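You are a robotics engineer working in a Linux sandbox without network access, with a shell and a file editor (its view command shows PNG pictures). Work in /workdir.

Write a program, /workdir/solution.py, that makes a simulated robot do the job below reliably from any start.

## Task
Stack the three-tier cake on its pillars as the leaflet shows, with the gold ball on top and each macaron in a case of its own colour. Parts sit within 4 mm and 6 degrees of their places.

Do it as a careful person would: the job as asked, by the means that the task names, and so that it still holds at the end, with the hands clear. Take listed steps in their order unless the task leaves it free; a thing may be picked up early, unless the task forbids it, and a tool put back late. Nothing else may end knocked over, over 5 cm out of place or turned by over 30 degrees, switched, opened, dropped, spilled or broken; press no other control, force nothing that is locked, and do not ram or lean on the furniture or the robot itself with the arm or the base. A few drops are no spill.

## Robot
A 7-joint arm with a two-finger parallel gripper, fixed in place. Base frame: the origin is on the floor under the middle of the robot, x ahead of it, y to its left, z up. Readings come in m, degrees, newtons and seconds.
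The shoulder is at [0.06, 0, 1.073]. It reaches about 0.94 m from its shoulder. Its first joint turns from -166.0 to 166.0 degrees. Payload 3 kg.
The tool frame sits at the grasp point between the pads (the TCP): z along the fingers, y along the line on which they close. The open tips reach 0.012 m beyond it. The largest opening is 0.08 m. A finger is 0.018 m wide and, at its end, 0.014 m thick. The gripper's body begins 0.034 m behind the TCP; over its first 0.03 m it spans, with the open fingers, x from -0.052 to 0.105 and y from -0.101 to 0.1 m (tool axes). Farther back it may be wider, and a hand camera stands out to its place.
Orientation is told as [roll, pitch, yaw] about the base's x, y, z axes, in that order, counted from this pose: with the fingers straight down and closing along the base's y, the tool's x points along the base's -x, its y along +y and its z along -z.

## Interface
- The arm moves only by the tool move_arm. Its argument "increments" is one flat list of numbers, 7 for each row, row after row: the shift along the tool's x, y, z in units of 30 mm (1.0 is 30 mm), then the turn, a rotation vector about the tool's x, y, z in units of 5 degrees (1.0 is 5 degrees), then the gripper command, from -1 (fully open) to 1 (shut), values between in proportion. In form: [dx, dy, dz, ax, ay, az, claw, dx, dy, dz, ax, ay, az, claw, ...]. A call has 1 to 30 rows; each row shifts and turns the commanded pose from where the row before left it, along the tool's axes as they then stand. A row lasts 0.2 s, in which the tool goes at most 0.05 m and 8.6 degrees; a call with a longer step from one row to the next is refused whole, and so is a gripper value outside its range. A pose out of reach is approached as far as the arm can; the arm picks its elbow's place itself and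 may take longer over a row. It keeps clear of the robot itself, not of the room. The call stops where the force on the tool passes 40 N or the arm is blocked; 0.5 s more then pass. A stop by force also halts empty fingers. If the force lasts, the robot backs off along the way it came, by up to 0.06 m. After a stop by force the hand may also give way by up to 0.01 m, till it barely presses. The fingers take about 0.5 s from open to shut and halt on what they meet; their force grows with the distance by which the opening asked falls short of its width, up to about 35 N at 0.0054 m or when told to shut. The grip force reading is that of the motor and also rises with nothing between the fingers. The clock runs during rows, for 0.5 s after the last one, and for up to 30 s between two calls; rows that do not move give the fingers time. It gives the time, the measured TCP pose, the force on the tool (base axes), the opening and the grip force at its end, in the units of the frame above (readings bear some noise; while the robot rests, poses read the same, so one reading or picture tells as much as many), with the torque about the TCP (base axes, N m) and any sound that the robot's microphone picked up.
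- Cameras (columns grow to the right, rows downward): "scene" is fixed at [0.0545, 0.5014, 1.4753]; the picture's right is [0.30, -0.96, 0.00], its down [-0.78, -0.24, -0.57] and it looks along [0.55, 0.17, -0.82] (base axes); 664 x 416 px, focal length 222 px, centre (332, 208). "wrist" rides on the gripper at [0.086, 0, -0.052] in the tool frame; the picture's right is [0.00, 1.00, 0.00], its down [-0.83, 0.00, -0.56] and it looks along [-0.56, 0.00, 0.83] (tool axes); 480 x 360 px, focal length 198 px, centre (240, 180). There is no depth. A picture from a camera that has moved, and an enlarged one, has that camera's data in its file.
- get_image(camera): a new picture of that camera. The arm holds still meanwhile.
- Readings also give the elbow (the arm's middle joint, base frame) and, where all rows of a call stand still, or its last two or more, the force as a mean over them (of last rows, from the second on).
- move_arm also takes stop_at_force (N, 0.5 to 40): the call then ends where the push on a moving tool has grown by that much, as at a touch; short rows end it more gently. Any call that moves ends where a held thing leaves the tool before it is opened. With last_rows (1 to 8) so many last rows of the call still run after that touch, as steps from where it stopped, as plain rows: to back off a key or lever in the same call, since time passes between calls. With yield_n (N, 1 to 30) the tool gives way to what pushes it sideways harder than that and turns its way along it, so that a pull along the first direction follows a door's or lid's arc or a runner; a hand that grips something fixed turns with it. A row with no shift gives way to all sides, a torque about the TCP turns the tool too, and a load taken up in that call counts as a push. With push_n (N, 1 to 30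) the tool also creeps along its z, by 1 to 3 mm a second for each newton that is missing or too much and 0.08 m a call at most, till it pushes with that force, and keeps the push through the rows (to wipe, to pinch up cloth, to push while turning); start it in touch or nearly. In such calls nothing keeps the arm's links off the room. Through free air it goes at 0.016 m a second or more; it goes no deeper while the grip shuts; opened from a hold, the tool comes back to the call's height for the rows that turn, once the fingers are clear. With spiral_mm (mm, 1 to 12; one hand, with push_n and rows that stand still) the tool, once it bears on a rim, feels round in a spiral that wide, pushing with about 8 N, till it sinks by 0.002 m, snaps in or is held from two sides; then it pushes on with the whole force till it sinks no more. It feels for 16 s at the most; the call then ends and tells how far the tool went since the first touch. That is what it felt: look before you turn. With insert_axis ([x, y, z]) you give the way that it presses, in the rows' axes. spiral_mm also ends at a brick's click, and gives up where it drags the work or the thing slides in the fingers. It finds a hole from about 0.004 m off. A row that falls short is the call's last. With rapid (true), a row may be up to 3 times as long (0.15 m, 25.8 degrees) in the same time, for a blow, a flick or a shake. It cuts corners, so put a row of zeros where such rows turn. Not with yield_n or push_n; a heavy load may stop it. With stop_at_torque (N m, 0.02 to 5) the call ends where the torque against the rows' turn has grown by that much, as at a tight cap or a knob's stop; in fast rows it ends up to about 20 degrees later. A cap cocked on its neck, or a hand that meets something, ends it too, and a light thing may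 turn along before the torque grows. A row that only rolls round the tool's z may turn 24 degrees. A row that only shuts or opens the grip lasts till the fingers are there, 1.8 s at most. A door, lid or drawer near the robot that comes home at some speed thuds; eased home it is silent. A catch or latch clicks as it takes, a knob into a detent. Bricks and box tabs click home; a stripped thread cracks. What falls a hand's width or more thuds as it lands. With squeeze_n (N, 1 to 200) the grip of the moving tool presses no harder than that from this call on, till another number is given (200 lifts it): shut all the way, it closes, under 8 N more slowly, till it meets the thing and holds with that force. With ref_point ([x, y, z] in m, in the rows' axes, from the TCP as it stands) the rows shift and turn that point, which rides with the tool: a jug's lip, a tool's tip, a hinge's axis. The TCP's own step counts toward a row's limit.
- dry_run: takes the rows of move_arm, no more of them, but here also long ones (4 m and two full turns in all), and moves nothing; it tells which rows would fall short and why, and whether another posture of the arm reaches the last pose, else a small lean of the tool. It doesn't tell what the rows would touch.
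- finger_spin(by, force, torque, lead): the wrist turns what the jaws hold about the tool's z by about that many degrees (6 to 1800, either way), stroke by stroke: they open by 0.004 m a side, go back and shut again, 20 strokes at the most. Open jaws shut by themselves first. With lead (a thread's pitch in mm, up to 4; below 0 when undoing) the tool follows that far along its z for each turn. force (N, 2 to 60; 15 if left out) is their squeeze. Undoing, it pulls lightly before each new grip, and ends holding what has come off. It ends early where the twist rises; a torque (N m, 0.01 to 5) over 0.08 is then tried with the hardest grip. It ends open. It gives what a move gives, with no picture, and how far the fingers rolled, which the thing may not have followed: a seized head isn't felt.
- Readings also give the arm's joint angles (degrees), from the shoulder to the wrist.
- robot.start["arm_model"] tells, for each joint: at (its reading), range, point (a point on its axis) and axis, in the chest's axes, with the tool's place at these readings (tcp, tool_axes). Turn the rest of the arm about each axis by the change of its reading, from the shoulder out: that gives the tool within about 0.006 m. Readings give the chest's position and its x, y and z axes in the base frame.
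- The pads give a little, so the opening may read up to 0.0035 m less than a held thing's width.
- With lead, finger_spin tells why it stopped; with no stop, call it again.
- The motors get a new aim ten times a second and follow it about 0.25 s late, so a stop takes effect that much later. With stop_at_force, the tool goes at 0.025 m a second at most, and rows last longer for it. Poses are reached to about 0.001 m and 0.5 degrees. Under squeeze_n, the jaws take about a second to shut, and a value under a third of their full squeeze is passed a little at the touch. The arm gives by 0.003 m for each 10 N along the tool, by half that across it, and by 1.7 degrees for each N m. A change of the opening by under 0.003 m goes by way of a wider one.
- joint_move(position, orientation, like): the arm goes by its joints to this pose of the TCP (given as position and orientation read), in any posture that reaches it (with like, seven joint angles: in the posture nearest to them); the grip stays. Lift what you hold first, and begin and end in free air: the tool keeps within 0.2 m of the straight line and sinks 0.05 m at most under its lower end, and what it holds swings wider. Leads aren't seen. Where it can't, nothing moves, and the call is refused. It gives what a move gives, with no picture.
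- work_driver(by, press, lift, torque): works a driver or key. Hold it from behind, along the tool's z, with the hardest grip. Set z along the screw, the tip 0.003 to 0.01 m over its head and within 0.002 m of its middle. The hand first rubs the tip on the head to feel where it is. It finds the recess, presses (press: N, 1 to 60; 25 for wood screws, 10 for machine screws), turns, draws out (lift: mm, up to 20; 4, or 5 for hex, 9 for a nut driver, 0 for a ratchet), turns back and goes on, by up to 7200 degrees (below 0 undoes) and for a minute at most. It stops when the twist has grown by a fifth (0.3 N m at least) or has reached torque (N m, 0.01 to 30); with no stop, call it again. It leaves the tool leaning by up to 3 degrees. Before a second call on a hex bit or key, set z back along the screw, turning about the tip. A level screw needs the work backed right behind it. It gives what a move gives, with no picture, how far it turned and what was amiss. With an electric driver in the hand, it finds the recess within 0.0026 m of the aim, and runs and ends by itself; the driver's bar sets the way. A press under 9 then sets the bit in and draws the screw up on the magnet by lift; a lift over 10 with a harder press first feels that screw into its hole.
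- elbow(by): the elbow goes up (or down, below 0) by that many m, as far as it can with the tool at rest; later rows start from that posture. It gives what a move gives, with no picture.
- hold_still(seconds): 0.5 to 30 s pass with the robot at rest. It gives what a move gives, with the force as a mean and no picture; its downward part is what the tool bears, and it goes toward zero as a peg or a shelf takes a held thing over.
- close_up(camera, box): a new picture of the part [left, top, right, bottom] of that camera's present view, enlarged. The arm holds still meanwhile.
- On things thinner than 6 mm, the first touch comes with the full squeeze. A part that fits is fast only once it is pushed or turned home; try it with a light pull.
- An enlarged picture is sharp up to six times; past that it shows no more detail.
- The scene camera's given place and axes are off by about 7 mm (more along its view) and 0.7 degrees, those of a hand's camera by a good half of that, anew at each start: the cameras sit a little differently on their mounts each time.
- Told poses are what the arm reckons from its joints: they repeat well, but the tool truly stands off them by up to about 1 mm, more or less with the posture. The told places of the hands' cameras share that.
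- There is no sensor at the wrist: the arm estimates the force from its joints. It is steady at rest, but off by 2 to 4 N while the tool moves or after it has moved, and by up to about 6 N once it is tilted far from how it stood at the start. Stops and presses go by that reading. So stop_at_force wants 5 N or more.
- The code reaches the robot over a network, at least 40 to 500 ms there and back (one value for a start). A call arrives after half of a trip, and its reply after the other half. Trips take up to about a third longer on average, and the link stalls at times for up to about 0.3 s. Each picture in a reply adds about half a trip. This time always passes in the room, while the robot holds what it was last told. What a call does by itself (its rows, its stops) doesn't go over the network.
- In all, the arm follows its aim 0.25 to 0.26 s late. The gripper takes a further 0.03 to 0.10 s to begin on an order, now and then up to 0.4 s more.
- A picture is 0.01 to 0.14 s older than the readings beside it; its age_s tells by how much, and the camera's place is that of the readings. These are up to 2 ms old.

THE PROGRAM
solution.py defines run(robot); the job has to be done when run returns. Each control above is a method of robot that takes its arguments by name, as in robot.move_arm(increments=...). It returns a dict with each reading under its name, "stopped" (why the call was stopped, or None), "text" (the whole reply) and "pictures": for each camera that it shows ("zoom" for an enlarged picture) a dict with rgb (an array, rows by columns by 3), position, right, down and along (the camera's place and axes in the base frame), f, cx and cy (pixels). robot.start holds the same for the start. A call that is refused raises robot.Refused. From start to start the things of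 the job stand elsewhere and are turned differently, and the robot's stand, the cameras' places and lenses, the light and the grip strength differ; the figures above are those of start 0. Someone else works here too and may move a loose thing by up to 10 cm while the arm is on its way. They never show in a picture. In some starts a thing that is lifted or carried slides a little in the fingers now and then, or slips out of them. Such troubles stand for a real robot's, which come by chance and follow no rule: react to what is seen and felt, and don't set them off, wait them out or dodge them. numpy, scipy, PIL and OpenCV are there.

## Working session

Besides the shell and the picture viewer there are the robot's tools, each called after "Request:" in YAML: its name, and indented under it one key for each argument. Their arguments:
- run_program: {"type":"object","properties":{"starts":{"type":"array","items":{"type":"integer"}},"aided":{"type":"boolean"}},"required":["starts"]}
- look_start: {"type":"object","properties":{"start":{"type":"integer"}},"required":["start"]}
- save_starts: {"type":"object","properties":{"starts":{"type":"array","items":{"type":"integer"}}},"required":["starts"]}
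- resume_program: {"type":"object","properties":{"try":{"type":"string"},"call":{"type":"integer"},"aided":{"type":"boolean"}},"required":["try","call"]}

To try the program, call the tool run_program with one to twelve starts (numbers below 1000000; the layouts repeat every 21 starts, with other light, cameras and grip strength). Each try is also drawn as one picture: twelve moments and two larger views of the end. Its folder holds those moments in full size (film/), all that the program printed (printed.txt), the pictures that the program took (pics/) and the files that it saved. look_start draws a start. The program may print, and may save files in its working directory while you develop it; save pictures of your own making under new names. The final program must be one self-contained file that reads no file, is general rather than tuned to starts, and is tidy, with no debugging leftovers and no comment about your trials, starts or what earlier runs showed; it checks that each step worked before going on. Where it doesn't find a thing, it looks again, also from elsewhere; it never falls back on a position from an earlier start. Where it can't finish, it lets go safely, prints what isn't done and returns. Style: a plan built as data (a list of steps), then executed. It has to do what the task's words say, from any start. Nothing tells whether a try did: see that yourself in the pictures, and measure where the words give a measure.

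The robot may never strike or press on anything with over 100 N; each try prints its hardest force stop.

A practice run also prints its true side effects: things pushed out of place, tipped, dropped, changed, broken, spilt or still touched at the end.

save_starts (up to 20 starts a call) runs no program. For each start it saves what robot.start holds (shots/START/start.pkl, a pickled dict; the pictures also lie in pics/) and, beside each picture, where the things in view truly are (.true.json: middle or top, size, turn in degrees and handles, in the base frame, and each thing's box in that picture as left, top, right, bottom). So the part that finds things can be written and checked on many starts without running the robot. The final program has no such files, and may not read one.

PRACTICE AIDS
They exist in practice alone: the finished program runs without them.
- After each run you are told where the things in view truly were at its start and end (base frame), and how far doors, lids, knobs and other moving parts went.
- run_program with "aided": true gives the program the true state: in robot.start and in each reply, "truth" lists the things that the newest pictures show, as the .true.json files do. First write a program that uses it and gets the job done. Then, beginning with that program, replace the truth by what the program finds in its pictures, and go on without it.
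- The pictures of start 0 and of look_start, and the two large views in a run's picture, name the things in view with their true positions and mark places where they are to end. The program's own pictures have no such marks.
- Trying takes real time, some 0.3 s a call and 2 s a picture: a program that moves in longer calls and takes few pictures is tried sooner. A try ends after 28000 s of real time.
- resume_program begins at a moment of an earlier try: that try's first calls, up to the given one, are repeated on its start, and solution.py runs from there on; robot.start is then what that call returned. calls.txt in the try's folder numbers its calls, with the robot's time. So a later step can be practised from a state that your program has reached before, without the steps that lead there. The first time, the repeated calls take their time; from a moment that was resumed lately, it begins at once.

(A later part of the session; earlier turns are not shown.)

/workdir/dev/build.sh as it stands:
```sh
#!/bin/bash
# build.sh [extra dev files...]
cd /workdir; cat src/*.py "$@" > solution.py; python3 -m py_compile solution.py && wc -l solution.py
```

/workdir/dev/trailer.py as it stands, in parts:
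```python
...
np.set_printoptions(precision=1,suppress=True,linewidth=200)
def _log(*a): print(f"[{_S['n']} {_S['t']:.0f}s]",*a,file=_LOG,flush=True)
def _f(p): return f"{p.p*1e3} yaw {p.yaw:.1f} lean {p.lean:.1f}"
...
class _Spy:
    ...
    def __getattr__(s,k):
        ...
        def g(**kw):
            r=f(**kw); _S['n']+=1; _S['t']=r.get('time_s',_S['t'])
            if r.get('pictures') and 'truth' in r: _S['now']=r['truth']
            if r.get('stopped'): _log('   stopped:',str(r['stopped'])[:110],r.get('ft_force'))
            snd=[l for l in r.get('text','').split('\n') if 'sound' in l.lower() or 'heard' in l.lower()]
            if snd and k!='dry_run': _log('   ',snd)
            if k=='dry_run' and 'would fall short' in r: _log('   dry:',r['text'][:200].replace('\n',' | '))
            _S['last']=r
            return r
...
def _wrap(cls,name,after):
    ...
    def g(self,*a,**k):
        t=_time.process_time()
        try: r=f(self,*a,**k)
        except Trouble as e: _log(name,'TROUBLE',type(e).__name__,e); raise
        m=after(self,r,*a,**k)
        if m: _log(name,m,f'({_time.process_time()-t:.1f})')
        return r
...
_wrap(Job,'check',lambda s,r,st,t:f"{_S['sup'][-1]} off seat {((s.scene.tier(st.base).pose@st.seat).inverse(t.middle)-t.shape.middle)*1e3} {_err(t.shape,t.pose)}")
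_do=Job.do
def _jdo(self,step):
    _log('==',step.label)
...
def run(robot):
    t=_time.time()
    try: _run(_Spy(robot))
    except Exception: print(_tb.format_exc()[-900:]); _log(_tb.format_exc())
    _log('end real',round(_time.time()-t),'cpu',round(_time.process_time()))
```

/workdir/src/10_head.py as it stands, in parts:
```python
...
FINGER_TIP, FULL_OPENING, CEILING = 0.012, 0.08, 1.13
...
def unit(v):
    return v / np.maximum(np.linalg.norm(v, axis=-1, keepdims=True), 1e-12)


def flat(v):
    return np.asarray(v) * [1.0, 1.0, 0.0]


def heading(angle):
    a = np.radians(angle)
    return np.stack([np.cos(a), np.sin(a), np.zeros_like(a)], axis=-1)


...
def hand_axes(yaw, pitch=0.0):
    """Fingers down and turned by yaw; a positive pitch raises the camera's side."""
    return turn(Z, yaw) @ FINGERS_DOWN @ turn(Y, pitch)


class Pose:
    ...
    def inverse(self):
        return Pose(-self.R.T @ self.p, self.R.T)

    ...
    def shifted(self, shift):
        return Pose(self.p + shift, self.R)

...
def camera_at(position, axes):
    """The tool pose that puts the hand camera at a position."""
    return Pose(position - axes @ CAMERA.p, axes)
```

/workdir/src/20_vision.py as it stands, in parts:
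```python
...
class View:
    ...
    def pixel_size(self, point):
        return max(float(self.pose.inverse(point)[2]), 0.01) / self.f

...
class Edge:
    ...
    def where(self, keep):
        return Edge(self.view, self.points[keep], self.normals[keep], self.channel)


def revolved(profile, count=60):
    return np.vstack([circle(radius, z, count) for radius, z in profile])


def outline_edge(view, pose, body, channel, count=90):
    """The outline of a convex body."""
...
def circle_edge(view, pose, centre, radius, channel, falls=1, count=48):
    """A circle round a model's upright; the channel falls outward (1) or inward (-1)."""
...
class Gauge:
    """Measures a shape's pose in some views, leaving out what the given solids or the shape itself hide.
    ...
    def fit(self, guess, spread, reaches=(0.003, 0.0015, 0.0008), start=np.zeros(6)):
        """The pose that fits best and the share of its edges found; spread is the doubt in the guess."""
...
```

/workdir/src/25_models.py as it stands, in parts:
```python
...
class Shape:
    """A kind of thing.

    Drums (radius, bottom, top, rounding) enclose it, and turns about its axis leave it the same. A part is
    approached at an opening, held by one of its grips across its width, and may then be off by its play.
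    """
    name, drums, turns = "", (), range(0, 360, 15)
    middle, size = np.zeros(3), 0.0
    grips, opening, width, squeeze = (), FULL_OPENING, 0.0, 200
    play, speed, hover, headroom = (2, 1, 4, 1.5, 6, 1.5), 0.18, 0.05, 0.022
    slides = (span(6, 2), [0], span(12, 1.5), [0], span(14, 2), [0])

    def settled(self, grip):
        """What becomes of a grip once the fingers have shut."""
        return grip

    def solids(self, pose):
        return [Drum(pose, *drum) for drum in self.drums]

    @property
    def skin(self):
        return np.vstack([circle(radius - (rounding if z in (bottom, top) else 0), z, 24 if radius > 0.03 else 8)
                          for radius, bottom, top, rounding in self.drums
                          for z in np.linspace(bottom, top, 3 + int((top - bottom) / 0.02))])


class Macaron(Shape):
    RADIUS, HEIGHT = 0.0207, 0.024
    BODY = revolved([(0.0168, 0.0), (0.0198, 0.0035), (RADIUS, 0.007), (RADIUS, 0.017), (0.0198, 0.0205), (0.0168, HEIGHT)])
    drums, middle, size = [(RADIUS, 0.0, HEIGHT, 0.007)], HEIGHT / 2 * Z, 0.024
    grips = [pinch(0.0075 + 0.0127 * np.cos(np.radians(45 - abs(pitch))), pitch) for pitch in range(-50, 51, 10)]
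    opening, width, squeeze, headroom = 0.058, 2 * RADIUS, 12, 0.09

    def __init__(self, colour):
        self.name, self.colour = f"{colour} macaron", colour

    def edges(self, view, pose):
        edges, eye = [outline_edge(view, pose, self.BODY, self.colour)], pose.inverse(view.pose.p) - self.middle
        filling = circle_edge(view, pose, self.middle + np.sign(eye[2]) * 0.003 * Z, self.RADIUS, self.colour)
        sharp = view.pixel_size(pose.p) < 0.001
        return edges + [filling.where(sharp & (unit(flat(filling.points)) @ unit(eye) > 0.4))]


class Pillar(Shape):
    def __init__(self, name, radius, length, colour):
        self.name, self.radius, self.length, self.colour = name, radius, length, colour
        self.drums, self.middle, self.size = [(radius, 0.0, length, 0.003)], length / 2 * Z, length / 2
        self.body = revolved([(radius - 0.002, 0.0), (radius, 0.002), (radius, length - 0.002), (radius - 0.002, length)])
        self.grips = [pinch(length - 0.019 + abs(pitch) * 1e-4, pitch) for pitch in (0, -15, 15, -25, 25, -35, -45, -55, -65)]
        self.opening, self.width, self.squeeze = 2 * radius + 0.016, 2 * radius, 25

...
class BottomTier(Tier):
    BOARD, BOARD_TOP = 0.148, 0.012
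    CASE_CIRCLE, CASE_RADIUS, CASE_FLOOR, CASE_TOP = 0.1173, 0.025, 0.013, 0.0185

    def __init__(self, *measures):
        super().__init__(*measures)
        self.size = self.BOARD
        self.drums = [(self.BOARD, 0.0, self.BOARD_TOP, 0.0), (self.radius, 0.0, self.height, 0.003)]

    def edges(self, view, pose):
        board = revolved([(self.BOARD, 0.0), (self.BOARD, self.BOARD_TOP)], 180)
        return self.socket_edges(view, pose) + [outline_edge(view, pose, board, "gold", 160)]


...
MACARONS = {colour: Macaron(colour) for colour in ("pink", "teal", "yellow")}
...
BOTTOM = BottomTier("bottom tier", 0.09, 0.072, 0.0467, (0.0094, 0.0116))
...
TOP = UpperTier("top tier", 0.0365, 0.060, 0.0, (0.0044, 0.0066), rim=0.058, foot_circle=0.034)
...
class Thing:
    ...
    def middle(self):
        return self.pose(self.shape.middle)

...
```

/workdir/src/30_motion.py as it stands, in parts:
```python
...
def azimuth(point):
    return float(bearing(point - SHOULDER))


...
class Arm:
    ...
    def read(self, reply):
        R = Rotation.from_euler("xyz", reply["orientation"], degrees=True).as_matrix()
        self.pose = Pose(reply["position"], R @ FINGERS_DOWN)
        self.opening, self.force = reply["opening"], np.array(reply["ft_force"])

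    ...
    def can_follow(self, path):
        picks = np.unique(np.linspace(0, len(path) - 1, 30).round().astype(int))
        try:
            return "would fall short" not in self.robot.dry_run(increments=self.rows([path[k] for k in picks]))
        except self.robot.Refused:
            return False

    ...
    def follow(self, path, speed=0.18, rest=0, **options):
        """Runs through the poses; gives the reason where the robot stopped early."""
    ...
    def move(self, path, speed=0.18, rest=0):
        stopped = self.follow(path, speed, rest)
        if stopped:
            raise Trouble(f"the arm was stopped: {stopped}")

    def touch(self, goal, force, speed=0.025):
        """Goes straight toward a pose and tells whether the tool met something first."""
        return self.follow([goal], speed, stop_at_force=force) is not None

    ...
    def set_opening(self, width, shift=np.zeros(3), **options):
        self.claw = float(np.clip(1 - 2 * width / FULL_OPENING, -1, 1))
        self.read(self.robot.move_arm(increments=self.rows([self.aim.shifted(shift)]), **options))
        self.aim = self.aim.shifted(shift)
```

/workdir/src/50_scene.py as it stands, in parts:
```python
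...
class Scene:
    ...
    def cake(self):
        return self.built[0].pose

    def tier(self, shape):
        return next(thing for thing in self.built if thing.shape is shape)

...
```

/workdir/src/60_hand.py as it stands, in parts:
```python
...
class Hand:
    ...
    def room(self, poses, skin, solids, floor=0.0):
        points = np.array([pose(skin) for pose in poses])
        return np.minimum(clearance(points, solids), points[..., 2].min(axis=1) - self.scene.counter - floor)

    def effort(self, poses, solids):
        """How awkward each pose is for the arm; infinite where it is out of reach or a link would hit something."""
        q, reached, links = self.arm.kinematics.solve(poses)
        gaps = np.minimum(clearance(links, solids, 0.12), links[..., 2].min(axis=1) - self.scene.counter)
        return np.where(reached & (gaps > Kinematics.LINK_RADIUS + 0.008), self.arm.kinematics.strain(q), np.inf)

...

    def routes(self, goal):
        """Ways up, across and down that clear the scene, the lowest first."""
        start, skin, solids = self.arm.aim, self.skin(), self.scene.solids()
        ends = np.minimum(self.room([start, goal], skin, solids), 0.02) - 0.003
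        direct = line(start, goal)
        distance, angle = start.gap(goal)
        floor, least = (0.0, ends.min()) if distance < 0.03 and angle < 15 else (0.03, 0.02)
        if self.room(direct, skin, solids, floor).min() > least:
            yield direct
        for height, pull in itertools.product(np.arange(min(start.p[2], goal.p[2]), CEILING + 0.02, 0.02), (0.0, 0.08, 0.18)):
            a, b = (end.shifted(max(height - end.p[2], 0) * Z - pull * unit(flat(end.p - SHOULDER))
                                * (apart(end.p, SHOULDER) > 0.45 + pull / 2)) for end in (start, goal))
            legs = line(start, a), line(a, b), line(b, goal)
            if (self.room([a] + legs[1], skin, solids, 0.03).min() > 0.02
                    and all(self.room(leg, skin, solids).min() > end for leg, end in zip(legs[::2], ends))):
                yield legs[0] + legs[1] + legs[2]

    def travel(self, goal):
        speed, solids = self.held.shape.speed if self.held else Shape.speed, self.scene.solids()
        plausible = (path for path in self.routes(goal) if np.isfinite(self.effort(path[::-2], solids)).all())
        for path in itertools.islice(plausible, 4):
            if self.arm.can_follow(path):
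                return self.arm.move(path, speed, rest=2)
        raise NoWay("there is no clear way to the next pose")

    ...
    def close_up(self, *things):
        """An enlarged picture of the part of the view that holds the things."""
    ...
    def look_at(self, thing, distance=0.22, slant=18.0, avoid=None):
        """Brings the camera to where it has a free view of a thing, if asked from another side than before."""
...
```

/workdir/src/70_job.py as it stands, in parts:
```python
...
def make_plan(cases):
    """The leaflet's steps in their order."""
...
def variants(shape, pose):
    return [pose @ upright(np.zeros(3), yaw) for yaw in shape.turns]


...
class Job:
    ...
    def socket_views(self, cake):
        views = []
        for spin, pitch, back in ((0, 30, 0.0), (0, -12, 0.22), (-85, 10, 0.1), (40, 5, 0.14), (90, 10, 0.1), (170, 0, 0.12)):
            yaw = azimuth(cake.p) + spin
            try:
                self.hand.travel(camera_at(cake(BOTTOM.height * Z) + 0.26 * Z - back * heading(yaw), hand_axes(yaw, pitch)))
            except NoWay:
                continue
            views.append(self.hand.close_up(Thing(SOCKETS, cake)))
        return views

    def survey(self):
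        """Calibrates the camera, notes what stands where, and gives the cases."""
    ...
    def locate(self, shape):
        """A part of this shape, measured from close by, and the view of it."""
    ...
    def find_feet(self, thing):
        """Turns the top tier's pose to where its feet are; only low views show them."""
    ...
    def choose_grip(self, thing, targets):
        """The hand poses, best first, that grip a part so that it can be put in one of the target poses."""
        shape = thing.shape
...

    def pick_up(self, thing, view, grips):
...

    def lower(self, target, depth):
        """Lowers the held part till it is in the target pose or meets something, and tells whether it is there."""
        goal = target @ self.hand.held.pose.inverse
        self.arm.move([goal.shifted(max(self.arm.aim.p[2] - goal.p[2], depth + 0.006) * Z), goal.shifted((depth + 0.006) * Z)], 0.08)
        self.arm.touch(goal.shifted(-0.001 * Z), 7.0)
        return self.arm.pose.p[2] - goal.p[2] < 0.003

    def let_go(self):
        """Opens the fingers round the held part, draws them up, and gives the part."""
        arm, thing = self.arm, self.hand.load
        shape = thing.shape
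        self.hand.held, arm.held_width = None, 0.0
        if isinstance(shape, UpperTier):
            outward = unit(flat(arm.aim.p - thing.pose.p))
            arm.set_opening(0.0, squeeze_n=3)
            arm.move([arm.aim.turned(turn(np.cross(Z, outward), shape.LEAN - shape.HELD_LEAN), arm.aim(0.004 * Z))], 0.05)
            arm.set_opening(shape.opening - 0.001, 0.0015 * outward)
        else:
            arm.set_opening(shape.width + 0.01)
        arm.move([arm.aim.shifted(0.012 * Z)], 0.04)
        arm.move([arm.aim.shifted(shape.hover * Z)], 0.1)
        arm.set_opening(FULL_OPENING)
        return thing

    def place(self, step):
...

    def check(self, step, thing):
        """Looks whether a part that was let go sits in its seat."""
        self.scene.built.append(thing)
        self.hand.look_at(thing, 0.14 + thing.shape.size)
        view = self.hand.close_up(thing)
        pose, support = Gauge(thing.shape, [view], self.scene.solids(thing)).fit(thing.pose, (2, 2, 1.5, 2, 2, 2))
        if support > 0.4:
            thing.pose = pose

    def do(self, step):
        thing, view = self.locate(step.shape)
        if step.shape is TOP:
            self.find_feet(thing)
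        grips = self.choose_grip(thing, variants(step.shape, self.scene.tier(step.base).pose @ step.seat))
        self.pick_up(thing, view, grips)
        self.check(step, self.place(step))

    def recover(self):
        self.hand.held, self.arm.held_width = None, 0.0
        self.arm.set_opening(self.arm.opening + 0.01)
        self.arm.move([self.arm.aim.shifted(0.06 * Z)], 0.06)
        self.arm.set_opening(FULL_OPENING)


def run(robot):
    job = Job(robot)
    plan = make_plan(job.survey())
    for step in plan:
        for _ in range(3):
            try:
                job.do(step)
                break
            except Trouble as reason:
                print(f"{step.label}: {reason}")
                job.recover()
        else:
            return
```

View /tmp/m.png

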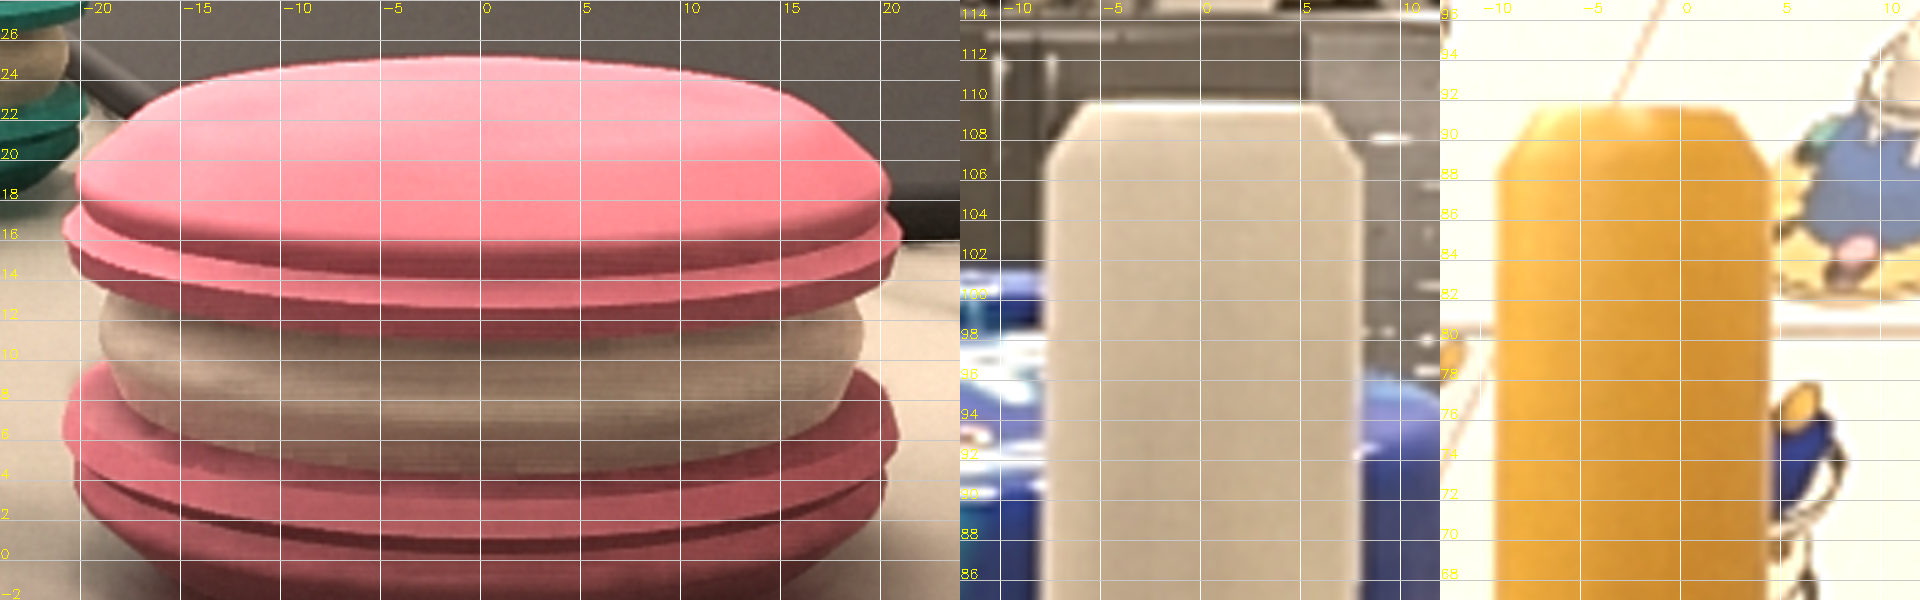

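```bash
cd /workdir; python3 - <<'E'
import re
def sub(f,a,b,n=1):
    s=open(f).read(); assert s.count(a)>=1,(f,a); open(f,'w').write(s.replace(a,b,n))
m='src/25_models.py'
sub(m,'''    BODY = revolved([(0.0168, 0.0), (0.0198, 0.0035), (RADIUS, 0.007), (RADIUS, 0.017), (0.0198, 0.0205), (0.0168, HEIGHT)])
''','''    SHELL = [(0.012, 0.012), (0.0165, 0.0108), (0.0202, 0.0075), (RADIUS, 0.0049), (0.0201, 0.0032)]
    BODY = revolved([(radius, 0.012 + side * z) for radius, z in SHELL for side in (-1, 1)])
''')
sub(m,'''        edges, eye = [outline_edge(view, pose, self.BODY, self.colour)], pose.inverse(view.pose.p) - self.middle
        filling = circle_edge(view, pose, self.middle + np.sign(eye[2]) * 0.003 * Z, self.RADIUS, self.colour)
        sharp = view.pixel_size(pose.p) < 0.001
        return edges + [filling.where(sharp & (unit(flat(filling.points)) @ unit(eye) > 0.4))]
''','''        outline, eye = outline_edge(view, pose, self.BODY, self.colour), pose.inverse(view.pose.p) - self.middle
        radius, z = self.SHELL[-1]
        filling = circle_edge(view, pose, self.middle + np.sign(eye[2]) * z * Z, radius, self.colour)
        facing = np.sum(unit(flat(filling.points)) * unit(eye + self.middle - filling.points), axis=1) > 0.45
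        return [outline.where(np.abs(outline.points[:, 2] - self.middle[2]) > 0.0045),
                filling.where(facing & (view.pixel_size(pose.p) < 0.0005))]
''')
sub(m,"(radius, 0.002), (radius, length - 0.002), (radius - 0.002, length)","(radius, 0.003), (radius, length - 0.003), (radius - 0.002, length)")
sub(m,"0.1173, 0.025, 0.013, 0.0185","0.1173, 0.025, 0.012, 0.0185")
sub(m,"play, speed, hover, headroom = (2, 1, 4, 1.5, 6, 1.5), 0.18, 0.05, 0.022","play, speed, hover, headroom = (1, 1, 2, 1, 1.5, 1), 0.18, 0.05, 0.022")
sub(m,'''    opening, width, squeeze, headroom = 0.058, 2 * RADIUS, 12, 0.09
''','''    opening, width, squeeze, headroom, play = 0.058, 2 * RADIUS, 12, 0.09, (2, 1, 2, 1.5, 3, 1.5)
''')
h='src/60_hand.py'
sub(h,'''    def routes(self, goal):
        """Ways up, across and down that clear the scene, the lowest first."""
        start, skin, solids = self.arm.aim, self.skin(), self.scene.solids()
        ends = np.minimum(self.room([start, goal], skin, solids), 0.02) - 0.003
''','''    def routes(self, goal, margin):
        """Ways up, across and down that clear the scene, the lowest first."""
        start, skin, solids = self.arm.aim, self.skin(), self.scene.solids()
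        ends = np.minimum(self.room([start, goal], skin, solids), margin) - 0.003
''')
sub(h,"else (0.03, 0.02)","else (0.03, margin)")
sub(h,"skin, solids, 0.03).min() > 0.02","skin, solids, 0.03).min() > margin")
sub(h,'''        plausible = (path for path in self.routes(goal) if np.isfinite(self.effort(path[::-2], solids)).all())
        for path in itertools.islice(plausible, 4):
            if self.arm.can_follow(path):
                return self.arm.move(path, speed, rest=2)
''','''        for margin in (0.02, 0.008):
            plausible = (path for path in self.routes(goal, margin) if np.isfinite(self.effort(path[::-2], solids)).all())
            for path in itertools.islice(plausible, 3):
                if self.arm.can_follow(path):
                    return self.arm.move(path, speed, rest=2)
''')
j='src/70_job.py'
sub(j,'''        for spin, pitch, back in ((0, 30, 0.0), (0, -12, 0.22), (-85, 10, 0.1), (40, 5, 0.14), (90, 10, 0.1), (170, 0, 0.12)):
            yaw = azimuth(cake.p) + spin
            try:
                self.hand.travel(camera_at(cake(BOTTOM.height * Z) + 0.26 * Z - back * heading(yaw), hand_axes(yaw, pitch)))
''','''        for spin, pitch, back, height in ((0, 30, 0.0, 0.26), (0, -12, 0.22, 0.26), (0, 0, 0.09, 0.125), (-85, 10, 0.1, 0.26),
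                                          (-85, 0, 0.08, 0.125), (90, 10, 0.1, 0.26), (90, 0, 0.08, 0.125), (170, 0, 0.12, 0.2)):
            yaw = azimuth(cake.p) + spin
            try:
                self.hand.travel(camera_at(cake((BOTTOM.height + height) * Z) - back * heading(yaw), hand_axes(yaw, pitch)))
''')
s=open(j).read()
a=s.index('    def lower(self'); b=s.index('    def let_go(self')
s=s[:a]+'''    def lower(self, target, depth):
        """Lowers the held part till it is in the target pose or meets something, and tells whether it is there."""
        arm, goal = self.arm, target @ self.hand.held.pose.inverse
        arm.move([goal.shifted(max(arm.aim.p[2] - goal.p[2], depth + 0.006) * Z)], 0.06)
        if depth > 0.03:
            arm.touch(goal.shifted((depth - 0.014) * Z), 7.0)
            if arm.pose.p[2] - goal.p[2] > depth - 0.009:
                return False
            arm.set_opening(0.0, squeeze_n=4)
            arm.touch(goal, 7.0)
            return True
        arm.touch(goal.shifted(-0.002 * Z), 7.0)
        return arm.pose.p[2] - goal.p[2] < 0.003

'''+s[b:]
a=s.index('    def check(self'); 
s=s[:a]+'''    def check(self, step, thing):
        """Looks whether a part that was let go sits in its seat."""
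        self.scene.built.append(thing)
        self.hand.look_at(thing, 0.14 + thing.shape.size)
        view = self.hand.close_up(thing)
        pose, support = Gauge(thing.shape, [view], self.scene.solids(thing)).fit(thing.pose, (2, 2, 1.5, 2, 2, 2))
        if support > 0.4:
            thing.pose = pose

    def fetch(self, step):
        thing, view = self.locate(step.shape)
        if step.shape is TOP:
            self.find_feet(thing)
        grips = self.choose_grip(thing, variants(step.shape, self.scene.tier(step.base).pose @ step.seat))
        self.pick_up(thing, view, grips)

    def do(self, step):
        if not self.hand.held:
            self.fetch(step)
        self.check(step, self.place(step))

    def recover(self, trouble):
        if isinstance(trouble, Slipped):
            self.hand.held, self.arm.held_width = None, 0.0
        if not self.hand.held:
            self.arm.set_opening(self.arm.opening + 0.01)
            self.arm.follow([self.arm.aim.shifted(min(0.06, CEILING - self.arm.aim.p[2]) * Z)], 0.06)
            self.arm.set_opening(FULL_OPENING)


def run(robot):
    job = Job(robot)
    plan = make_plan(job.survey())
    for step in plan:
        for _ in range(3):
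            try:
                job.do(step)
                break
            except Trouble as reason:
                print(f"{step.label}: {reason}")
                job.recover(reason)
        else:
            if job.hand.held or step.shape not in MACARONS.values():
                return
'''
open(j,'w').write(s)
t='dev/trailer.py'
sub(t,"            if r.get('pictures') and 'truth' in r: _S['now']=r['truth']\n","            if r.get('pictures'): _S['now']=r.get('truth',[]); _REC['truth'].append(_S['now'])\n")
sub(t,"def _log(*a)","""_REC={'truth':[],'items':[]}
_vi=View.__init__
def _vinit(self,*a,**k): _vi(self,*a,**k); self.n=len(_REC['truth'])-1
View.__init__=_vinit
def _p(p): return (p.p.copy(),p.R.copy())
def _snap(h):
    sc=h.scene; g=lambda G:[(t.shape.name,_p(t.pose)) for t in G]
    return dict(counter=sc.counter,fixtures=[(type(f).__name__,dict(f.__dict__)) for f in sc.fixtures],built=g(sc.built),racked=g(sc.racked),loose=g(sc.loose),held=g([h.held]) if h.held else None,aim=_p(h.arm.aim),pose=_p(h.arm.pose),opening=h.arm.opening,white=h.lens.white,mount=_p(h.lens.mount),n=_S['n'],pic=len(_REC['truth'])-1)
def _ser(x):
    if isinstance(x,View): return ('view',x.n,x.opening)
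    if isinstance(x,Pose): return ('pose',_p(x))
    if isinstance(x,Thing): return ('thing',x.shape.name,_p(x.pose))
    if isinstance(x,Shape): return ('shape',x.name)
    if isinstance(x,Step): return ('step',x.label)
    if isinstance(x,(list,tuple)): return [_ser(y) for y in x]
    return x
def _log(*a)""")
sub(t,"""        try: r=f(self,*a,**k)
        except Trouble as e: _log(name,'TROUBLE',type(e).__name__,e); raise
""","""        h=getattr(self,'hand',self); item=dict(name=name,args=_ser(a),before=_snap(h))
        try: r=f(self,*a,**k)
        except Trouble as e:
            _log(name,'TROUBLE',type(e).__name__,e); item['trouble']=str(e); _REC['items'].append(item); raise
        if name!='travel': item.update(result=_ser(r),after=_snap(h),args_after=_ser(a)); _REC['items'].append(item)
""")
sub(t,"_do=Job.do\n","_wrap(Hand,'travel',lambda *a,**k:None)\n_wrap(Job,'locate',lambda *a,**k:None)\n_wrap(Job,'let_go',lambda *a,**k:None)\n_do=Job.do\n")
sub(t,"    _log('end real'","    _REC['start']={k:v for k,v in robot.start.items() if k!='pictures'}; _pk.dump(_REC,open('rec.pkl','wb'))\n    _log('end real'")
sub(t,"""print(f"[{_S['n']} {_S['t']:.0f}s]",""","""print(f"[{_S['n']} p{len(_REC['truth'])-1}]",""")
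E
dev/build.sh dev/trailer.py
```

```text
1644 solution.py
```

Request:
run_program:
  starts: [0,1,2,3,4,5,6,7,8,9]
  aided: true

```text
start 0: the program ran to its end; ended at 522 s after 381 calls; force stops 0; side effects: none; picture: runs/012_start0/film.png
truly, at the start (base frame, m): middle tier middle [0.128, 0.736, 0.774], turned -84.0 degrees; top tier middle [0.028, 0.561, 0.77], turned -46.0 degrees; long pillar middle [0.562, 0.398, 0.801], turned 130.0 degrees; long pillar middle [0.592, 0.363, 0.801], turned 130.0 degrees; long pillar middle [0.621, 0.327, 0.801], turned 130.0 degrees; long pillar middle [0.65, 0.292, 0.801], turned 130.0 degrees; short pillar middle [0.521, 0.363, 0.792], turned 130.0 degrees; short pillar middle [0.55, 0.328, 0.792], turned 130.0 degrees; short pillar middle [0.58, 0.293, 0.792], turned 130.0 degrees; short pillar middle [0.609, 0.257, 0.792], turned 130.0 degrees; chocolate ball middle [0.614, 0.144, 0.754], turned -108.0 degrees; teal macaron middle [0.689, 0.448, 0.752], turned 0.0 degrees; yellow macaron middle [0.441, 0.227, 0.757], turned -146.0 degrees; pink macaron middle [0.554, -0.008, 0.752], turned -42.0 degrees; teal macaron middle [0.458, 0.058, 0.752], turned -159.0 degrees; yellow macaron middle [0.77, 0.293, 0.752], turned -140.0 degrees
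truly, at the end (base frame, m): middle tier middle [0.146, 0.813, 0.774], turned -79.0 degrees; top tier middle [0.028, 0.561, 0.77], turned -46.0 degrees; long pillar middle [0.373, 0.439, 0.807], turned 147.0 degrees; long pillar middle [0.325, 0.485, 0.807], turned 150.0 degrees; short pillar middle [0.521, 0.363, 0.792], turned 130.0 degrees; short pillar middle [0.55, 0.328, 0.792], turned 130.0 degrees; short pillar middle [0.58, 0.293, 0.792], turned 130.0 degrees; short pillar middle [0.609, 0.257, 0.792], turned 130.0 degrees; chocolate ball middle [0.614, 0.144, 0.754], turned -108.0 degrees; teal macaron middle [0.408, 0.357, 0.764], turned 61.0 degrees; yellow macaron middle [0.438, 0.47, 0.764], turned -161.0 degrees; pink macaron middle [0.357, 0.552, 0.764], turned 48.0 degrees; mushroom cap middle [-0.083, 1.059, 0.749], turned 135.0 degrees; medium fir tree middle [0.01, 1.157, 0.783], turned 135.0 degrees; bottom tier middle [0.325, 0.438, 0.776], turned -45.0 degrees
middle tier onto the long pillars: it is no longer where it was
middle tier onto the long pillars: it slipped from the fingers
middle tier onto the long pillars: it slipped from the fingers

start 1: the program ran to its end; ended at 506 s after 366 calls; force stops 0; side effects: none; picture: runs/012_start1/film.png
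truly, at the start (base frame, m): middle tier middle [0.231, 0.713, 0.774], turned -134.0 degrees; top tier middle [0.031, 0.678, 0.77], turned 35.0 degrees; long pillar middle [0.689, 0.469, 0.801], turned 125.0 degrees; long pillar middle [0.716, 0.432, 0.801], turned 125.0 degrees; long pillar middle [0.743, 0.394, 0.801], turned 125.0 degrees; long pillar middle [0.769, 0.356, 0.801], turned 125.0 degrees; short pillar middle [0.645, 0.438, 0.792], turned 125.0 degrees; short pillar middle [0.672, 0.4, 0.792], turned 125.0 degrees; short pillar middle [0.698, 0.363, 0.792], turned 125.0 degrees; short pillar middle [0.725, 0.325, 0.792], turned 125.0 degrees; chocolate ball middle [0.632, 0.083, 0.751], turned -80.0 degrees; teal macaron middle [0.503, 0.309, 0.757], turned 110.0 degrees; yellow macaron middle [0.75, 0.177, 0.752], turned -171.0 degrees; pink macaron middle [0.477, 0.244, 0.757], turned -133.0 degrees; teal macaron middle [0.39, 0.222, 0.755], turned 160.0 degrees; yellow macaron middle [0.537, 0.057, 0.752], turned 105.0 degrees
truly, at the end (base frame, m): middle tier middle [0.196, 0.83, 0.774], turned -135.0 degrees; top tier middle [0.031, 0.678, 0.77], turned 35.0 degrees; long pillar middle [0.407, 0.474, 0.807], turned 134.0 degrees; long pillar middle [0.36, 0.521, 0.807], turned 147.0 degrees; long pillar middle [0.314, 0.474, 0.807], turned 169.0 degrees; long pillar middle [0.361, 0.427, 0.807], turned -74.0 degrees; short pillar middle [0.645, 0.438, 0.792], turned 125.0 degrees; short pillar middle [0.672, 0.4, 0.792], turned 125.0 degrees; short pillar middle [0.698, 0.363, 0.792], turned 125.0 degrees; short pillar middle [0.725, 0.325, 0.792], turned 125.0 degrees; chocolate ball middle [0.632, 0.083, 0.751], turned -80.0 degrees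; teal macaron middle [0.444, 0.392, 0.764], turned 19.0 degrees; pink macaron middle [0.331, 0.36, 0.764], turned -163.0 degrees; teal macaron middle [0.278, 0.557, 0.764], turned -96.0 degrees; yellow macaron middle [0.475, 0.504, 0.764], turned 104.0 degrees; pink macaron middle [0.391, 0.589, 0.764], turned -94.0 degrees
middle tier onto the long pillars: it slipped from the fingers
middle tier onto the long pillars: it slipped from the fingers
middle tier onto the long pillars: the fingers met something on the way down

start 2: the program ran to its end; ended at 627 s after 405 calls; force stops 0; side effects: tc middle is still touched; picture: runs/012_start2/film.png
truly, at the start (base frame, m): middle tier middle [0.093, 0.749, 0.774], turned -140.0 degrees; top tier middle [-0.018, 0.598, 0.77], turned -64.0 degrees; long pillar middle [0.499, 0.445, 0.801], turned 135.0 degrees; long pillar middle [0.531, 0.412, 0.801], turned 135.0 degrees; long pillar middle [0.564, 0.38, 0.801], turned 135.0 degrees; long pillar middle [0.596, 0.347, 0.801], turned 135.0 degrees; short pillar middle [0.46, 0.407, 0.792], turned 135.0 degrees; short pillar middle [0.493, 0.374, 0.792], turned 135.0 degrees; short pillar middle [0.525, 0.342, 0.792], turned 135.0 degrees; short pillar middle [0.558, 0.309, 0.792], turned 135.0 degrees; chocolate ball middle [0.414, 0.384, 0.751], turned -91.0 degrees; teal macaron middle [0.335, 0.21, 0.755], turned -54.0 degrees; yellow macaron middle [0.419, 0.165, 0.757], turned 92.0 degrees; pink macaron middle [0.55, 0.152, 0.752], turned -131.0 degrees; teal macaron middle [0.515, 0.267, 0.753], turned 34.0 degrees; yellow macaron middle [0.694, 0.437, 0.752], turned 78.0 degrees
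truly, at the end (base frame, m): middle tier middle [0.255, 0.507, 0.908], turned -45.0 degrees; top tier middle [-0.018, 0.598, 0.77], turned -64.0 degrees; long pillar middle [0.301, 0.509, 0.807], turned 149.0 degrees; long pillar middle [0.255, 0.557, 0.807], turned 169.0 degrees; long pillar middle [0.254, 0.462, 0.807], turned 75.0 degrees; short pillar middle [0.46, 0.407, 0.792], turned 135.0 degrees; short pillar middle [0.493, 0.374, 0.792], turned 135.0 degrees; short pillar middle [0.525, 0.342, 0.792], turned 135.0 degrees; short pillar middle [0.558, 0.309, 0.792], turned 135.0 degrees; chocolate ball middle [0.414, 0.384, 0.751], turned -91.0 degrees; teal macaron middle [0.171, 0.592, 0.764], turned 35.0 degrees; yellow macaron middle [0.367, 0.541, 0.764], turned 86.0 degrees; pink macaron middle [0.285, 0.622, 0.764], turned -71.0 degrees; teal macaron middle [0.337, 0.426, 0.764], turned 95.0 degrees; yellow macaron middle [0.141, 0.479, 0.764], turned 122.0 degrees; pink macaron middle [0.224, 0.395, 0.764], turned -2.0 degrees
yellow macaron into case 1: it is no longer where it was
middle tier onto the long pillars: it doesn't go into its seat
middle tier onto the long pillars: it doesn't go into its seat
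middle tier onto the long pillars: it doesn't go into its seat

start 3: the program ran to its end; ended at 562 s after 379 calls; force stops 0; side effects: tc middle is still touched; picture: runs/012_start3/film.png
truly, at the start (base frame, m): middle tier middle [0.351, 0.565, 0.774], turned -59.0 degrees; top tier middle [0.202, 0.453, 0.77], turned -130.0 degrees; long pillar middle [0.755, 0.245, 0.801], turned 137.0 degrees; long pillar middle [0.789, 0.214, 0.801], turned 137.0 degrees; long pillar middle [0.822, 0.183, 0.801], turned 137.0 degrees; long pillar middle [0.856, 0.152, 0.801], turned 137.0 degrees; short pillar middle [0.718, 0.206, 0.792], turned 137.0 degrees; short pillar middle [0.752, 0.175, 0.792], turned 137.0 degrees; short pillar middle [0.786, 0.143, 0.792], turned 137.0 degrees; short pillar middle [0.819, 0.112, 0.792], turned 137.0 degrees; chocolate ball middle [0.776, 0.393, 0.751], turned 27.0 degrees; teal macaron middle [0.595, 0.13, 0.757], turned -176.0 degrees; yellow macaron middle [0.782, 0.056, 0.756], turned 50.0 degrees; pink macaron middle [0.734, -0.074, 0.752], turned 120.0 degrees; teal macaron middle [0.659, -0.002, 0.757], turned -162.0 degrees; yellow macaron middle [0.713, 0.038, 0.757], turned 127.0 degrees
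truly, at the end (base frame, m): middle tier middle [0.501, 0.332, 0.905], turned -44.0 degrees; top tier middle [0.202, 0.453, 0.77], turned -130.0 degrees; long pillar middle [0.548, 0.332, 0.807], turned 147.0 degrees; long pillar middle [0.455, 0.333, 0.807], turned 169.0 degrees; long pillar middle [0.501, 0.285, 0.807], turned -101.0 degrees; short pillar middle [0.718, 0.206, 0.792], turned 137.0 degrees; short pillar middle [0.752, 0.175, 0.792], turned 137.0 degrees; short pillar middle [0.786, 0.143, 0.792], turned 137.0 degrees; short pillar middle [0.819, 0.112, 0.792], turned 137.0 degrees; chocolate ball middle [0.776, 0.393, 0.751], turned 27.0 degrees; yellow macaron middle [0.39, 0.302, 0.764], turned -12.0 degrees; pink macaron middle [0.533, 0.446, 0.764], turned -166.0 degrees; teal macaron middle [0.585, 0.249, 0.764], turned -116.0 degrees; yellow macaron middle [0.615, 0.363, 0.764], turned 112.0 degrees; pink macaron middle [0.473, 0.219, 0.764], turned -45.0 degrees; bottom tier middle [0.502, 0.332, 0.776], turned -45.0 degrees
middle tier onto the long pillars: it doesn't go into its seat
middle tier onto the long pillars: it doesn't go into its seat
middle tier onto the long pillars: it doesn't go into its seat

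start 4: the program ran to its end; ended at 528 s after 366 calls; force stops 0; side effects: none; picture: runs/012_start4/film.png
truly, at the start (base frame, m): middle tier middle [0.25, 0.693, 0.774], turned -46.0 degrees; top tier middle [0.101, 0.586, 0.77], turned 83.0 degrees; long pillar middle [0.706, 0.395, 0.801], turned 160.0 degrees; long pillar middle [0.749, 0.38, 0.801], turned 160.0 degrees; long pillar middle [0.792, 0.364, 0.801], turned 160.0 degrees; long pillar middle [0.835, 0.348, 0.801], turned 160.0 degrees; short pillar middle [0.687, 0.345, 0.792], turned 160.0 degrees; short pillar middle [0.73, 0.329, 0.792], turned 160.0 degrees; short pillar middle [0.773, 0.313, 0.792], turned 160.0 degrees; short pillar middle [0.816, 0.297, 0.792], turned 160.0 degrees; chocolate ball middle [0.601, 0.148, 0.756], turned 93.0 degrees; teal macaron middle [0.707, 0.008, 0.752], turned 79.0 degrees; yellow macaron middle [0.464, 0.172, 0.756], turned 55.0 degrees; pink macaron middle [0.662, 0.188, 0.754], turned 63.0 degrees; teal macaron middle [0.58, 0.206, 0.757], turned -34.0 degrees; yellow macaron middle [0.597, 0.017, 0.755], turned -140.0 degrees
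truly, at the end (base frame, m): middle tier middle [0.264, 0.684, 0.774], turned -39.0 degrees; top tier middle [0.101, 0.586, 0.77], turned 83.0 degrees; long pillar middle [0.478, 0.403, 0.807], turned 178.0 degrees; long pillar middle [0.431, 0.449, 0.807], turned -79.0 degrees; long pillar middle [0.385, 0.403, 0.807], turned 147.0 degrees; long pillar middle [0.431, 0.356, 0.807], turned -106.0 degrees; short pillar middle [0.687, 0.345, 0.792], turned 160.0 degrees; short pillar middle [0.73, 0.329, 0.792], turned 160.0 degrees; short pillar middle [0.773, 0.313, 0.792], turned 160.0 degrees; short pillar middle [0.816, 0.297, 0.792], turned 160.0 degrees; chocolate ball middle [0.601, 0.148, 0.756], turned 93.0 degrees; teal macaron middle [0.515, 0.321, 0.764], turned 123.0 degrees; yellow macaron middle [0.546, 0.433, 0.764], turned 40.0 degrees; teal macaron middle [0.348, 0.486, 0.764], turned 71.0 degrees; yellow macaron middle [0.318, 0.373, 0.764], turned -50.0 degrees; pink macaron middle [0.401, 0.289, 0.764], turned 37.0 degrees
middle tier onto the long pillars: the fingers met something on the way down
middle tier onto the long pillars: it slipped from the fingers
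middle tier onto the long pillars: it slipped from the fingers

start 5: the program ran to its end; ended at 569 s after 386 calls; force stops 0; side effects: none; picture: runs/012_start5/film.png
truly, at the start (base frame, m): middle tier middle [0.139, 0.72, 0.774], turned -39.0 degrees; top tier middle [0.006, 0.588, 0.77], turned 12.0 degrees; long pillar middle [0.569, 0.374, 0.801], turned 135.0 degrees; long pillar middle [0.602, 0.342, 0.801], turned 135.0 degrees; long pillar middle [0.634, 0.309, 0.801], turned 135.0 degrees; long pillar middle [0.667, 0.276, 0.801], turned 135.0 degrees; short pillar middle [0.531, 0.336, 0.792], turned 135.0 degrees; short pillar middle [0.564, 0.303, 0.792], turned 135.0 degrees; short pillar middle [0.596, 0.271, 0.792], turned 135.0 degrees; short pillar middle [0.629, 0.238, 0.792], turned 135.0 degrees; chocolate ball middle [0.582, 0.224, 0.751], turned 10.0 degrees; teal macaron middle [0.75, 0.399, 0.752], turned 50.0 degrees; yellow macaron middle [0.36, 0.214, 0.755], turned 143.0 degrees; pink macaron middle [0.741, 0.165, 0.752], turned 39.0 degrees; teal macaron middle [0.437, 0.272, 0.757], turned 97.0 degrees; yellow macaron middle [0.803, 0.346, 0.752], turned -111.0 degrees
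truly, at the end (base frame, m): middle tier middle [0.093, 0.742, 0.774], turned -27.0 degrees; top tier middle [0.006, 0.588, 0.77], turned 12.0 degrees; long pillar middle [0.372, 0.438, 0.807], turned 145.0 degrees; long pillar middle [0.325, 0.485, 0.807], turned 147.0 degrees; long pillar middle [0.278, 0.439, 0.807], turned -167.0 degrees; long pillar middle [0.325, 0.391, 0.807], turned -102.0 degrees; short pillar middle [0.531, 0.336, 0.792], turned 135.0 degrees; short pillar middle [0.564, 0.303, 0.792], turned 135.0 degrees; short pillar middle [0.596, 0.271, 0.792], turned 135.0 degrees; short pillar middle [0.629, 0.238, 0.792], turned 135.0 degrees; chocolate ball middle [0.582, 0.224, 0.751], turned 10.0 degrees; teal macaron middle [0.407, 0.355, 0.764], turned -145.0 degrees; yellow macaron middle [0.438, 0.469, 0.764], turned 144.0 degrees; pink macaron middle [0.295, 0.326, 0.764], turned 24.0 degrees; yellow macaron middle [0.213, 0.409, 0.764], turned -112.0 degrees; cake leaflet middle [0.444, 0.74, 0.873], turned -40.0 degrees
middle tier onto the long pillars: it slipped from the fingers
middle tier onto the long pillars: it slipped from the fingers
middle tier onto the long pillars: it slipped from the fingers

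start 6: the program ran to its end; ended at 579 s after 385 calls; force stops 0; side effects: none; picture: runs/012_start6/film.png
truly, at the start (base frame, m): middle tier middle [0.296, 0.633, 0.774], turned -43.0 degrees; top tier middle [0.106, 0.578, 0.77], turned 151.0 degrees; long pillar middle [0.683, 0.308, 0.801], turned 136.0 degrees; long pillar middle [0.716, 0.276, 0.801], turned 136.0 degrees; long pillar middle [0.75, 0.245, 0.801], turned 136.0 degrees; long pillar middle [0.783, 0.213, 0.801], turned 136.0 degrees; short pillar middle [0.646, 0.269, 0.792], turned 136.0 degrees; short pillar middle [0.679, 0.237, 0.792], turned 136.0 degrees; short pillar middle [0.712, 0.206, 0.792], turned 136.0 degrees; short pillar middle [0.745, 0.174, 0.792], turned 136.0 degrees; chocolate ball middle [0.825, 0.319, 0.751], turned -180.0 degrees; teal macaron middle [0.631, 0.075, 0.757], turned -139.0 degrees; yellow macaron middle [0.556, 0.267, 0.755], turned -131.0 degrees; pink macaron middle [0.726, 0.054, 0.752], turned -135.0 degrees; teal macaron middle [0.614, 0.001, 0.755], turned -175.0 degrees; yellow macaron middle [0.771, 0.399, 0.752], turned -65.0 degrees
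truly, at the end (base frame, m): middle tier middle [0.277, 0.657, 0.774], turned -51.0 degrees; top tier middle [0.106, 0.578, 0.77], turned 151.0 degrees; long pillar middle [0.478, 0.403, 0.807], turned 146.0 degrees; long pillar middle [0.431, 0.45, 0.807], turned 163.0 degrees; long pillar middle [0.385, 0.403, 0.807], turned -169.0 degrees; long pillar middle [0.431, 0.356, 0.807], turned -87.0 degrees; short pillar middle [0.646, 0.269, 0.792], turned 136.0 degrees; short pillar middle [0.679, 0.237, 0.792], turned 136.0 degrees; short pillar middle [0.712, 0.206, 0.792], turned 136.0 degrees; short pillar middle [0.745, 0.174, 0.792], turned 136.0 degrees; chocolate ball middle [0.825, 0.319, 0.751], turned -180.0 degrees; teal macaron middle [0.515, 0.32, 0.764], turned -110.0 degrees; yellow macaron middle [0.546, 0.433, 0.764], turned -101.0 degrees; pink macaron middle [0.402, 0.29, 0.764], turned 60.0 degrees; yellow macaron middle [0.319, 0.373, 0.764], turned -95.0 degrees; pink macaron middle [0.46, 0.517, 0.764], turned -168.0 degrees
middle tier onto the long pillars: it slipped from the fingers
middle tier onto the long pillars: it slipped from the fingers
middle tier onto the long pillars: it slipped from the fingers

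start 7: the program ran to its end; ended at 547 s after 372 calls; force stops 0; side effects: none; picture: runs/012_start7/film.png
truly, at the start (base frame, m): middle tier middle [0.273, 0.677, 0.774], turned 49.0 degrees; top tier middle [0.159, 0.53, 0.77], turned -18.0 degrees; long pillar middle [0.661, 0.36, 0.801], turned 138.0 degrees; long pillar middle [0.695, 0.329, 0.801], turned 138.0 degrees; long pillar middle [0.729, 0.298, 0.801], turned 138.0 degrees; long pillar middle [0.763, 0.268, 0.801], turned 138.0 degrees; short pillar middle [0.625, 0.321, 0.792], turned 138.0 degrees; short pillar middle [0.659, 0.29, 0.792], turned 138.0 degrees; short pillar middle [0.693, 0.259, 0.792], turned 138.0 degrees; short pillar middle [0.727, 0.228, 0.792], turned 138.0 degrees; chocolate ball middle [0.807, 0.439, 0.751], turned 26.0 degrees; teal macaron middle [0.549, 0.107, 0.757], turned 160.0 degrees; yellow macaron middle [0.562, 0.231, 0.757], turned 63.0 degrees; pink macaron middle [0.891, 0.217, 0.752], turned -168.0 degrees; teal macaron middle [0.622, 0.158, 0.757], turned -32.0 degrees; yellow macaron middle [0.76, 0.058, 0.752], turned -143.0 degrees
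truly, at the end (base frame, m): middle tier middle [0.257, 0.658, 0.774], turned 31.0 degrees; top tier middle [0.159, 0.53, 0.77], turned -18.0 degrees; long pillar middle [0.478, 0.403, 0.807], turned 154.0 degrees; long pillar middle [0.431, 0.45, 0.807], turned 166.0 degrees; long pillar middle [0.384, 0.403, 0.807], turned 173.0 degrees; long pillar middle [0.431, 0.356, 0.807], turned -86.0 degrees; short pillar middle [0.625, 0.321, 0.792], turned 138.0 degrees; short pillar middle [0.659, 0.29, 0.792], turned 138.0 degrees; short pillar middle [0.693, 0.259, 0.792], turned 138.0 degrees; short pillar middle [0.727, 0.228, 0.792], turned 138.0 degrees; chocolate ball middle [0.807, 0.439, 0.751], turned 26.0 degrees; teal macaron middle [0.348, 0.486, 0.764], turned -111.0 degrees; yellow macaron middle [0.546, 0.435, 0.764], turned 47.0 degrees; pink macaron middle [0.4, 0.29, 0.764], turned -96.0 degrees; teal macaron middle [0.515, 0.321, 0.764], turned -2.0 degrees; yellow macaron middle [0.318, 0.374, 0.764], turned -54.0 degrees
middle tier onto the long pillars: it slipped from the fingers
middle tier onto the long pillars: it slipped from the fingers
middle tier onto the long pillars: it slipped from the fingers

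start 8: the program ran to its end; ended at 514 s after 360 calls; force stops 1, the hardest at 40 N; side effects: none; picture: runs/012_start8/film.png
truly, at the start (base frame, m): middle tier middle [0.142, 0.74, 0.774], turned 133.0 degrees; top tier middle [0.051, 0.585, 0.77], turned -58.0 degrees; long pillar middle [0.553, 0.392, 0.801], turned 140.0 degrees; long pillar middle [0.588, 0.362, 0.801], turned 140.0 degrees; long pillar middle [0.623, 0.332, 0.801], turned 140.0 degrees; long pillar middle [0.658, 0.303, 0.801], turned 140.0 degrees; short pillar middle [0.518, 0.351, 0.792], turned 140.0 degrees; short pillar middle [0.553, 0.321, 0.792], turned 140.0 degrees; short pillar middle [0.588, 0.291, 0.792], turned 140.0 degrees; short pillar middle [0.623, 0.262, 0.792], turned 140.0 degrees; chocolate ball middle [0.741, 0.369, 0.751], turned -149.0 degrees; teal macaron middle [0.657, 0.048, 0.752], turned 32.0 degrees; yellow macaron middle [0.48, 0.198, 0.757], turned -97.0 degrees; pink macaron middle [0.405, 0.119, 0.752], turned 136.0 degrees; teal macaron middle [0.543, 0.074, 0.756], turned 38.0 degrees; yellow macaron middle [0.743, 0.187, 0.752], turned -139.0 degrees
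truly, at the end (base frame, m): middle tier middle [0.152, 0.744, 0.774], turned 129.0 degrees; top tier middle [0.051, 0.585, 0.77], turned -58.0 degrees; long pillar middle [0.372, 0.439, 0.807], turned 146.0 degrees; long pillar middle [0.325, 0.485, 0.807], turned 169.0 degrees; long pillar middle [0.278, 0.438, 0.807], turned -176.0 degrees; long pillar middle [0.325, 0.392, 0.807], turned -92.0 degrees; short pillar middle [0.518, 0.351, 0.792], turned 140.0 degrees; short pillar middle [0.553, 0.321, 0.792], turned 140.0 degrees; short pillar middle [0.588, 0.291, 0.792], turned 140.0 degrees; short pillar middle [0.623, 0.262, 0.792], turned 140.0 degrees; chocolate ball middle [0.741, 0.369, 0.751], turned -149.0 degrees; teal macaron middle [0.407, 0.355, 0.764], turned -42.0 degrees; yellow macaron middle [0.438, 0.468, 0.764], turned -111.0 degrees; pink macaron middle [0.355, 0.552, 0.764], turned -149.0 degrees; teal macaron middle [0.242, 0.521, 0.764], turned 53.0 degrees; yellow macaron middle [0.212, 0.409, 0.764], turned -63.0 degrees
middle tier onto the long pillars: it slipped from the fingers
middle tier onto the long pillars: the fingers met something on the way down
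middle tier onto the long pillars: the fingers met something on the way down

start 9: the program ran to its end; ended at 635 s after 373 calls; force stops 0; side effects: none; picture: runs/012_start9/film.png
truly, at the start (base frame, m): middle tier middle [0.173, 0.776, 0.774], turned -176.0 degrees; top tier middle [0.054, 0.591, 0.77], turned 45.0 degrees; long pillar middle [0.569, 0.445, 0.801], turned 135.0 degrees; long pillar middle [0.602, 0.412, 0.801], turned 135.0 degrees; long pillar middle [0.634, 0.38, 0.801], turned 135.0 degrees; long pillar middle [0.667, 0.347, 0.801], turned 135.0 degrees; short pillar middle [0.531, 0.407, 0.792], turned 135.0 degrees; short pillar middle [0.564, 0.374, 0.792], turned 135.0 degrees; short pillar middle [0.596, 0.342, 0.792], turned 135.0 degrees; short pillar middle [0.629, 0.309, 0.792], turned 135.0 degrees; chocolate ball middle [0.61, 0.239, 0.751], turned -168.0 degrees; teal macaron middle [0.462, 0.114, 0.752], turned -37.0 degrees; yellow macaron middle [0.396, 0.267, 0.757], turned 166.0 degrees; pink macaron middle [0.573, 0.136, 0.752], turned 96.0 degrees; teal macaron middle [0.429, 0.203, 0.754], turned -128.0 degrees; yellow macaron middle [0.652, 0.544, 0.752], turned -54.0 degrees
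truly, at the end (base frame, m): middle tier middle [0.191, 0.777, 0.774], turned -168.0 degrees; top tier middle [0.054, 0.591, 0.77], turned 45.0 degrees; long pillar middle [0.279, 0.509, 0.807], turned -11.0 degrees; long pillar middle [0.325, 0.462, 0.807], turned 78.0 degrees; teal macaron middle [0.242, 0.59, 0.764], turned 83.0 degrees; pink macaron middle [0.295, 0.396, 0.764], turned 82.0 degrees; yellow macaron middle [0.212, 0.48, 0.764], turned -99.0 degrees; pink macaron middle [0.355, 0.624, 0.764], turned -46.0 degrees; cake leaflet middle [0.522, 0.785, 0.873], turned -40.0 degrees; bottom tier middle [0.325, 0.509, 0.776], turned -45.0 degrees
middle tier onto the long pillars: the fingers met something on the way down
middle tier onto the long pillars: it slipped from the fingers
middle tier onto the long pillars: it slipped from the fingers
```

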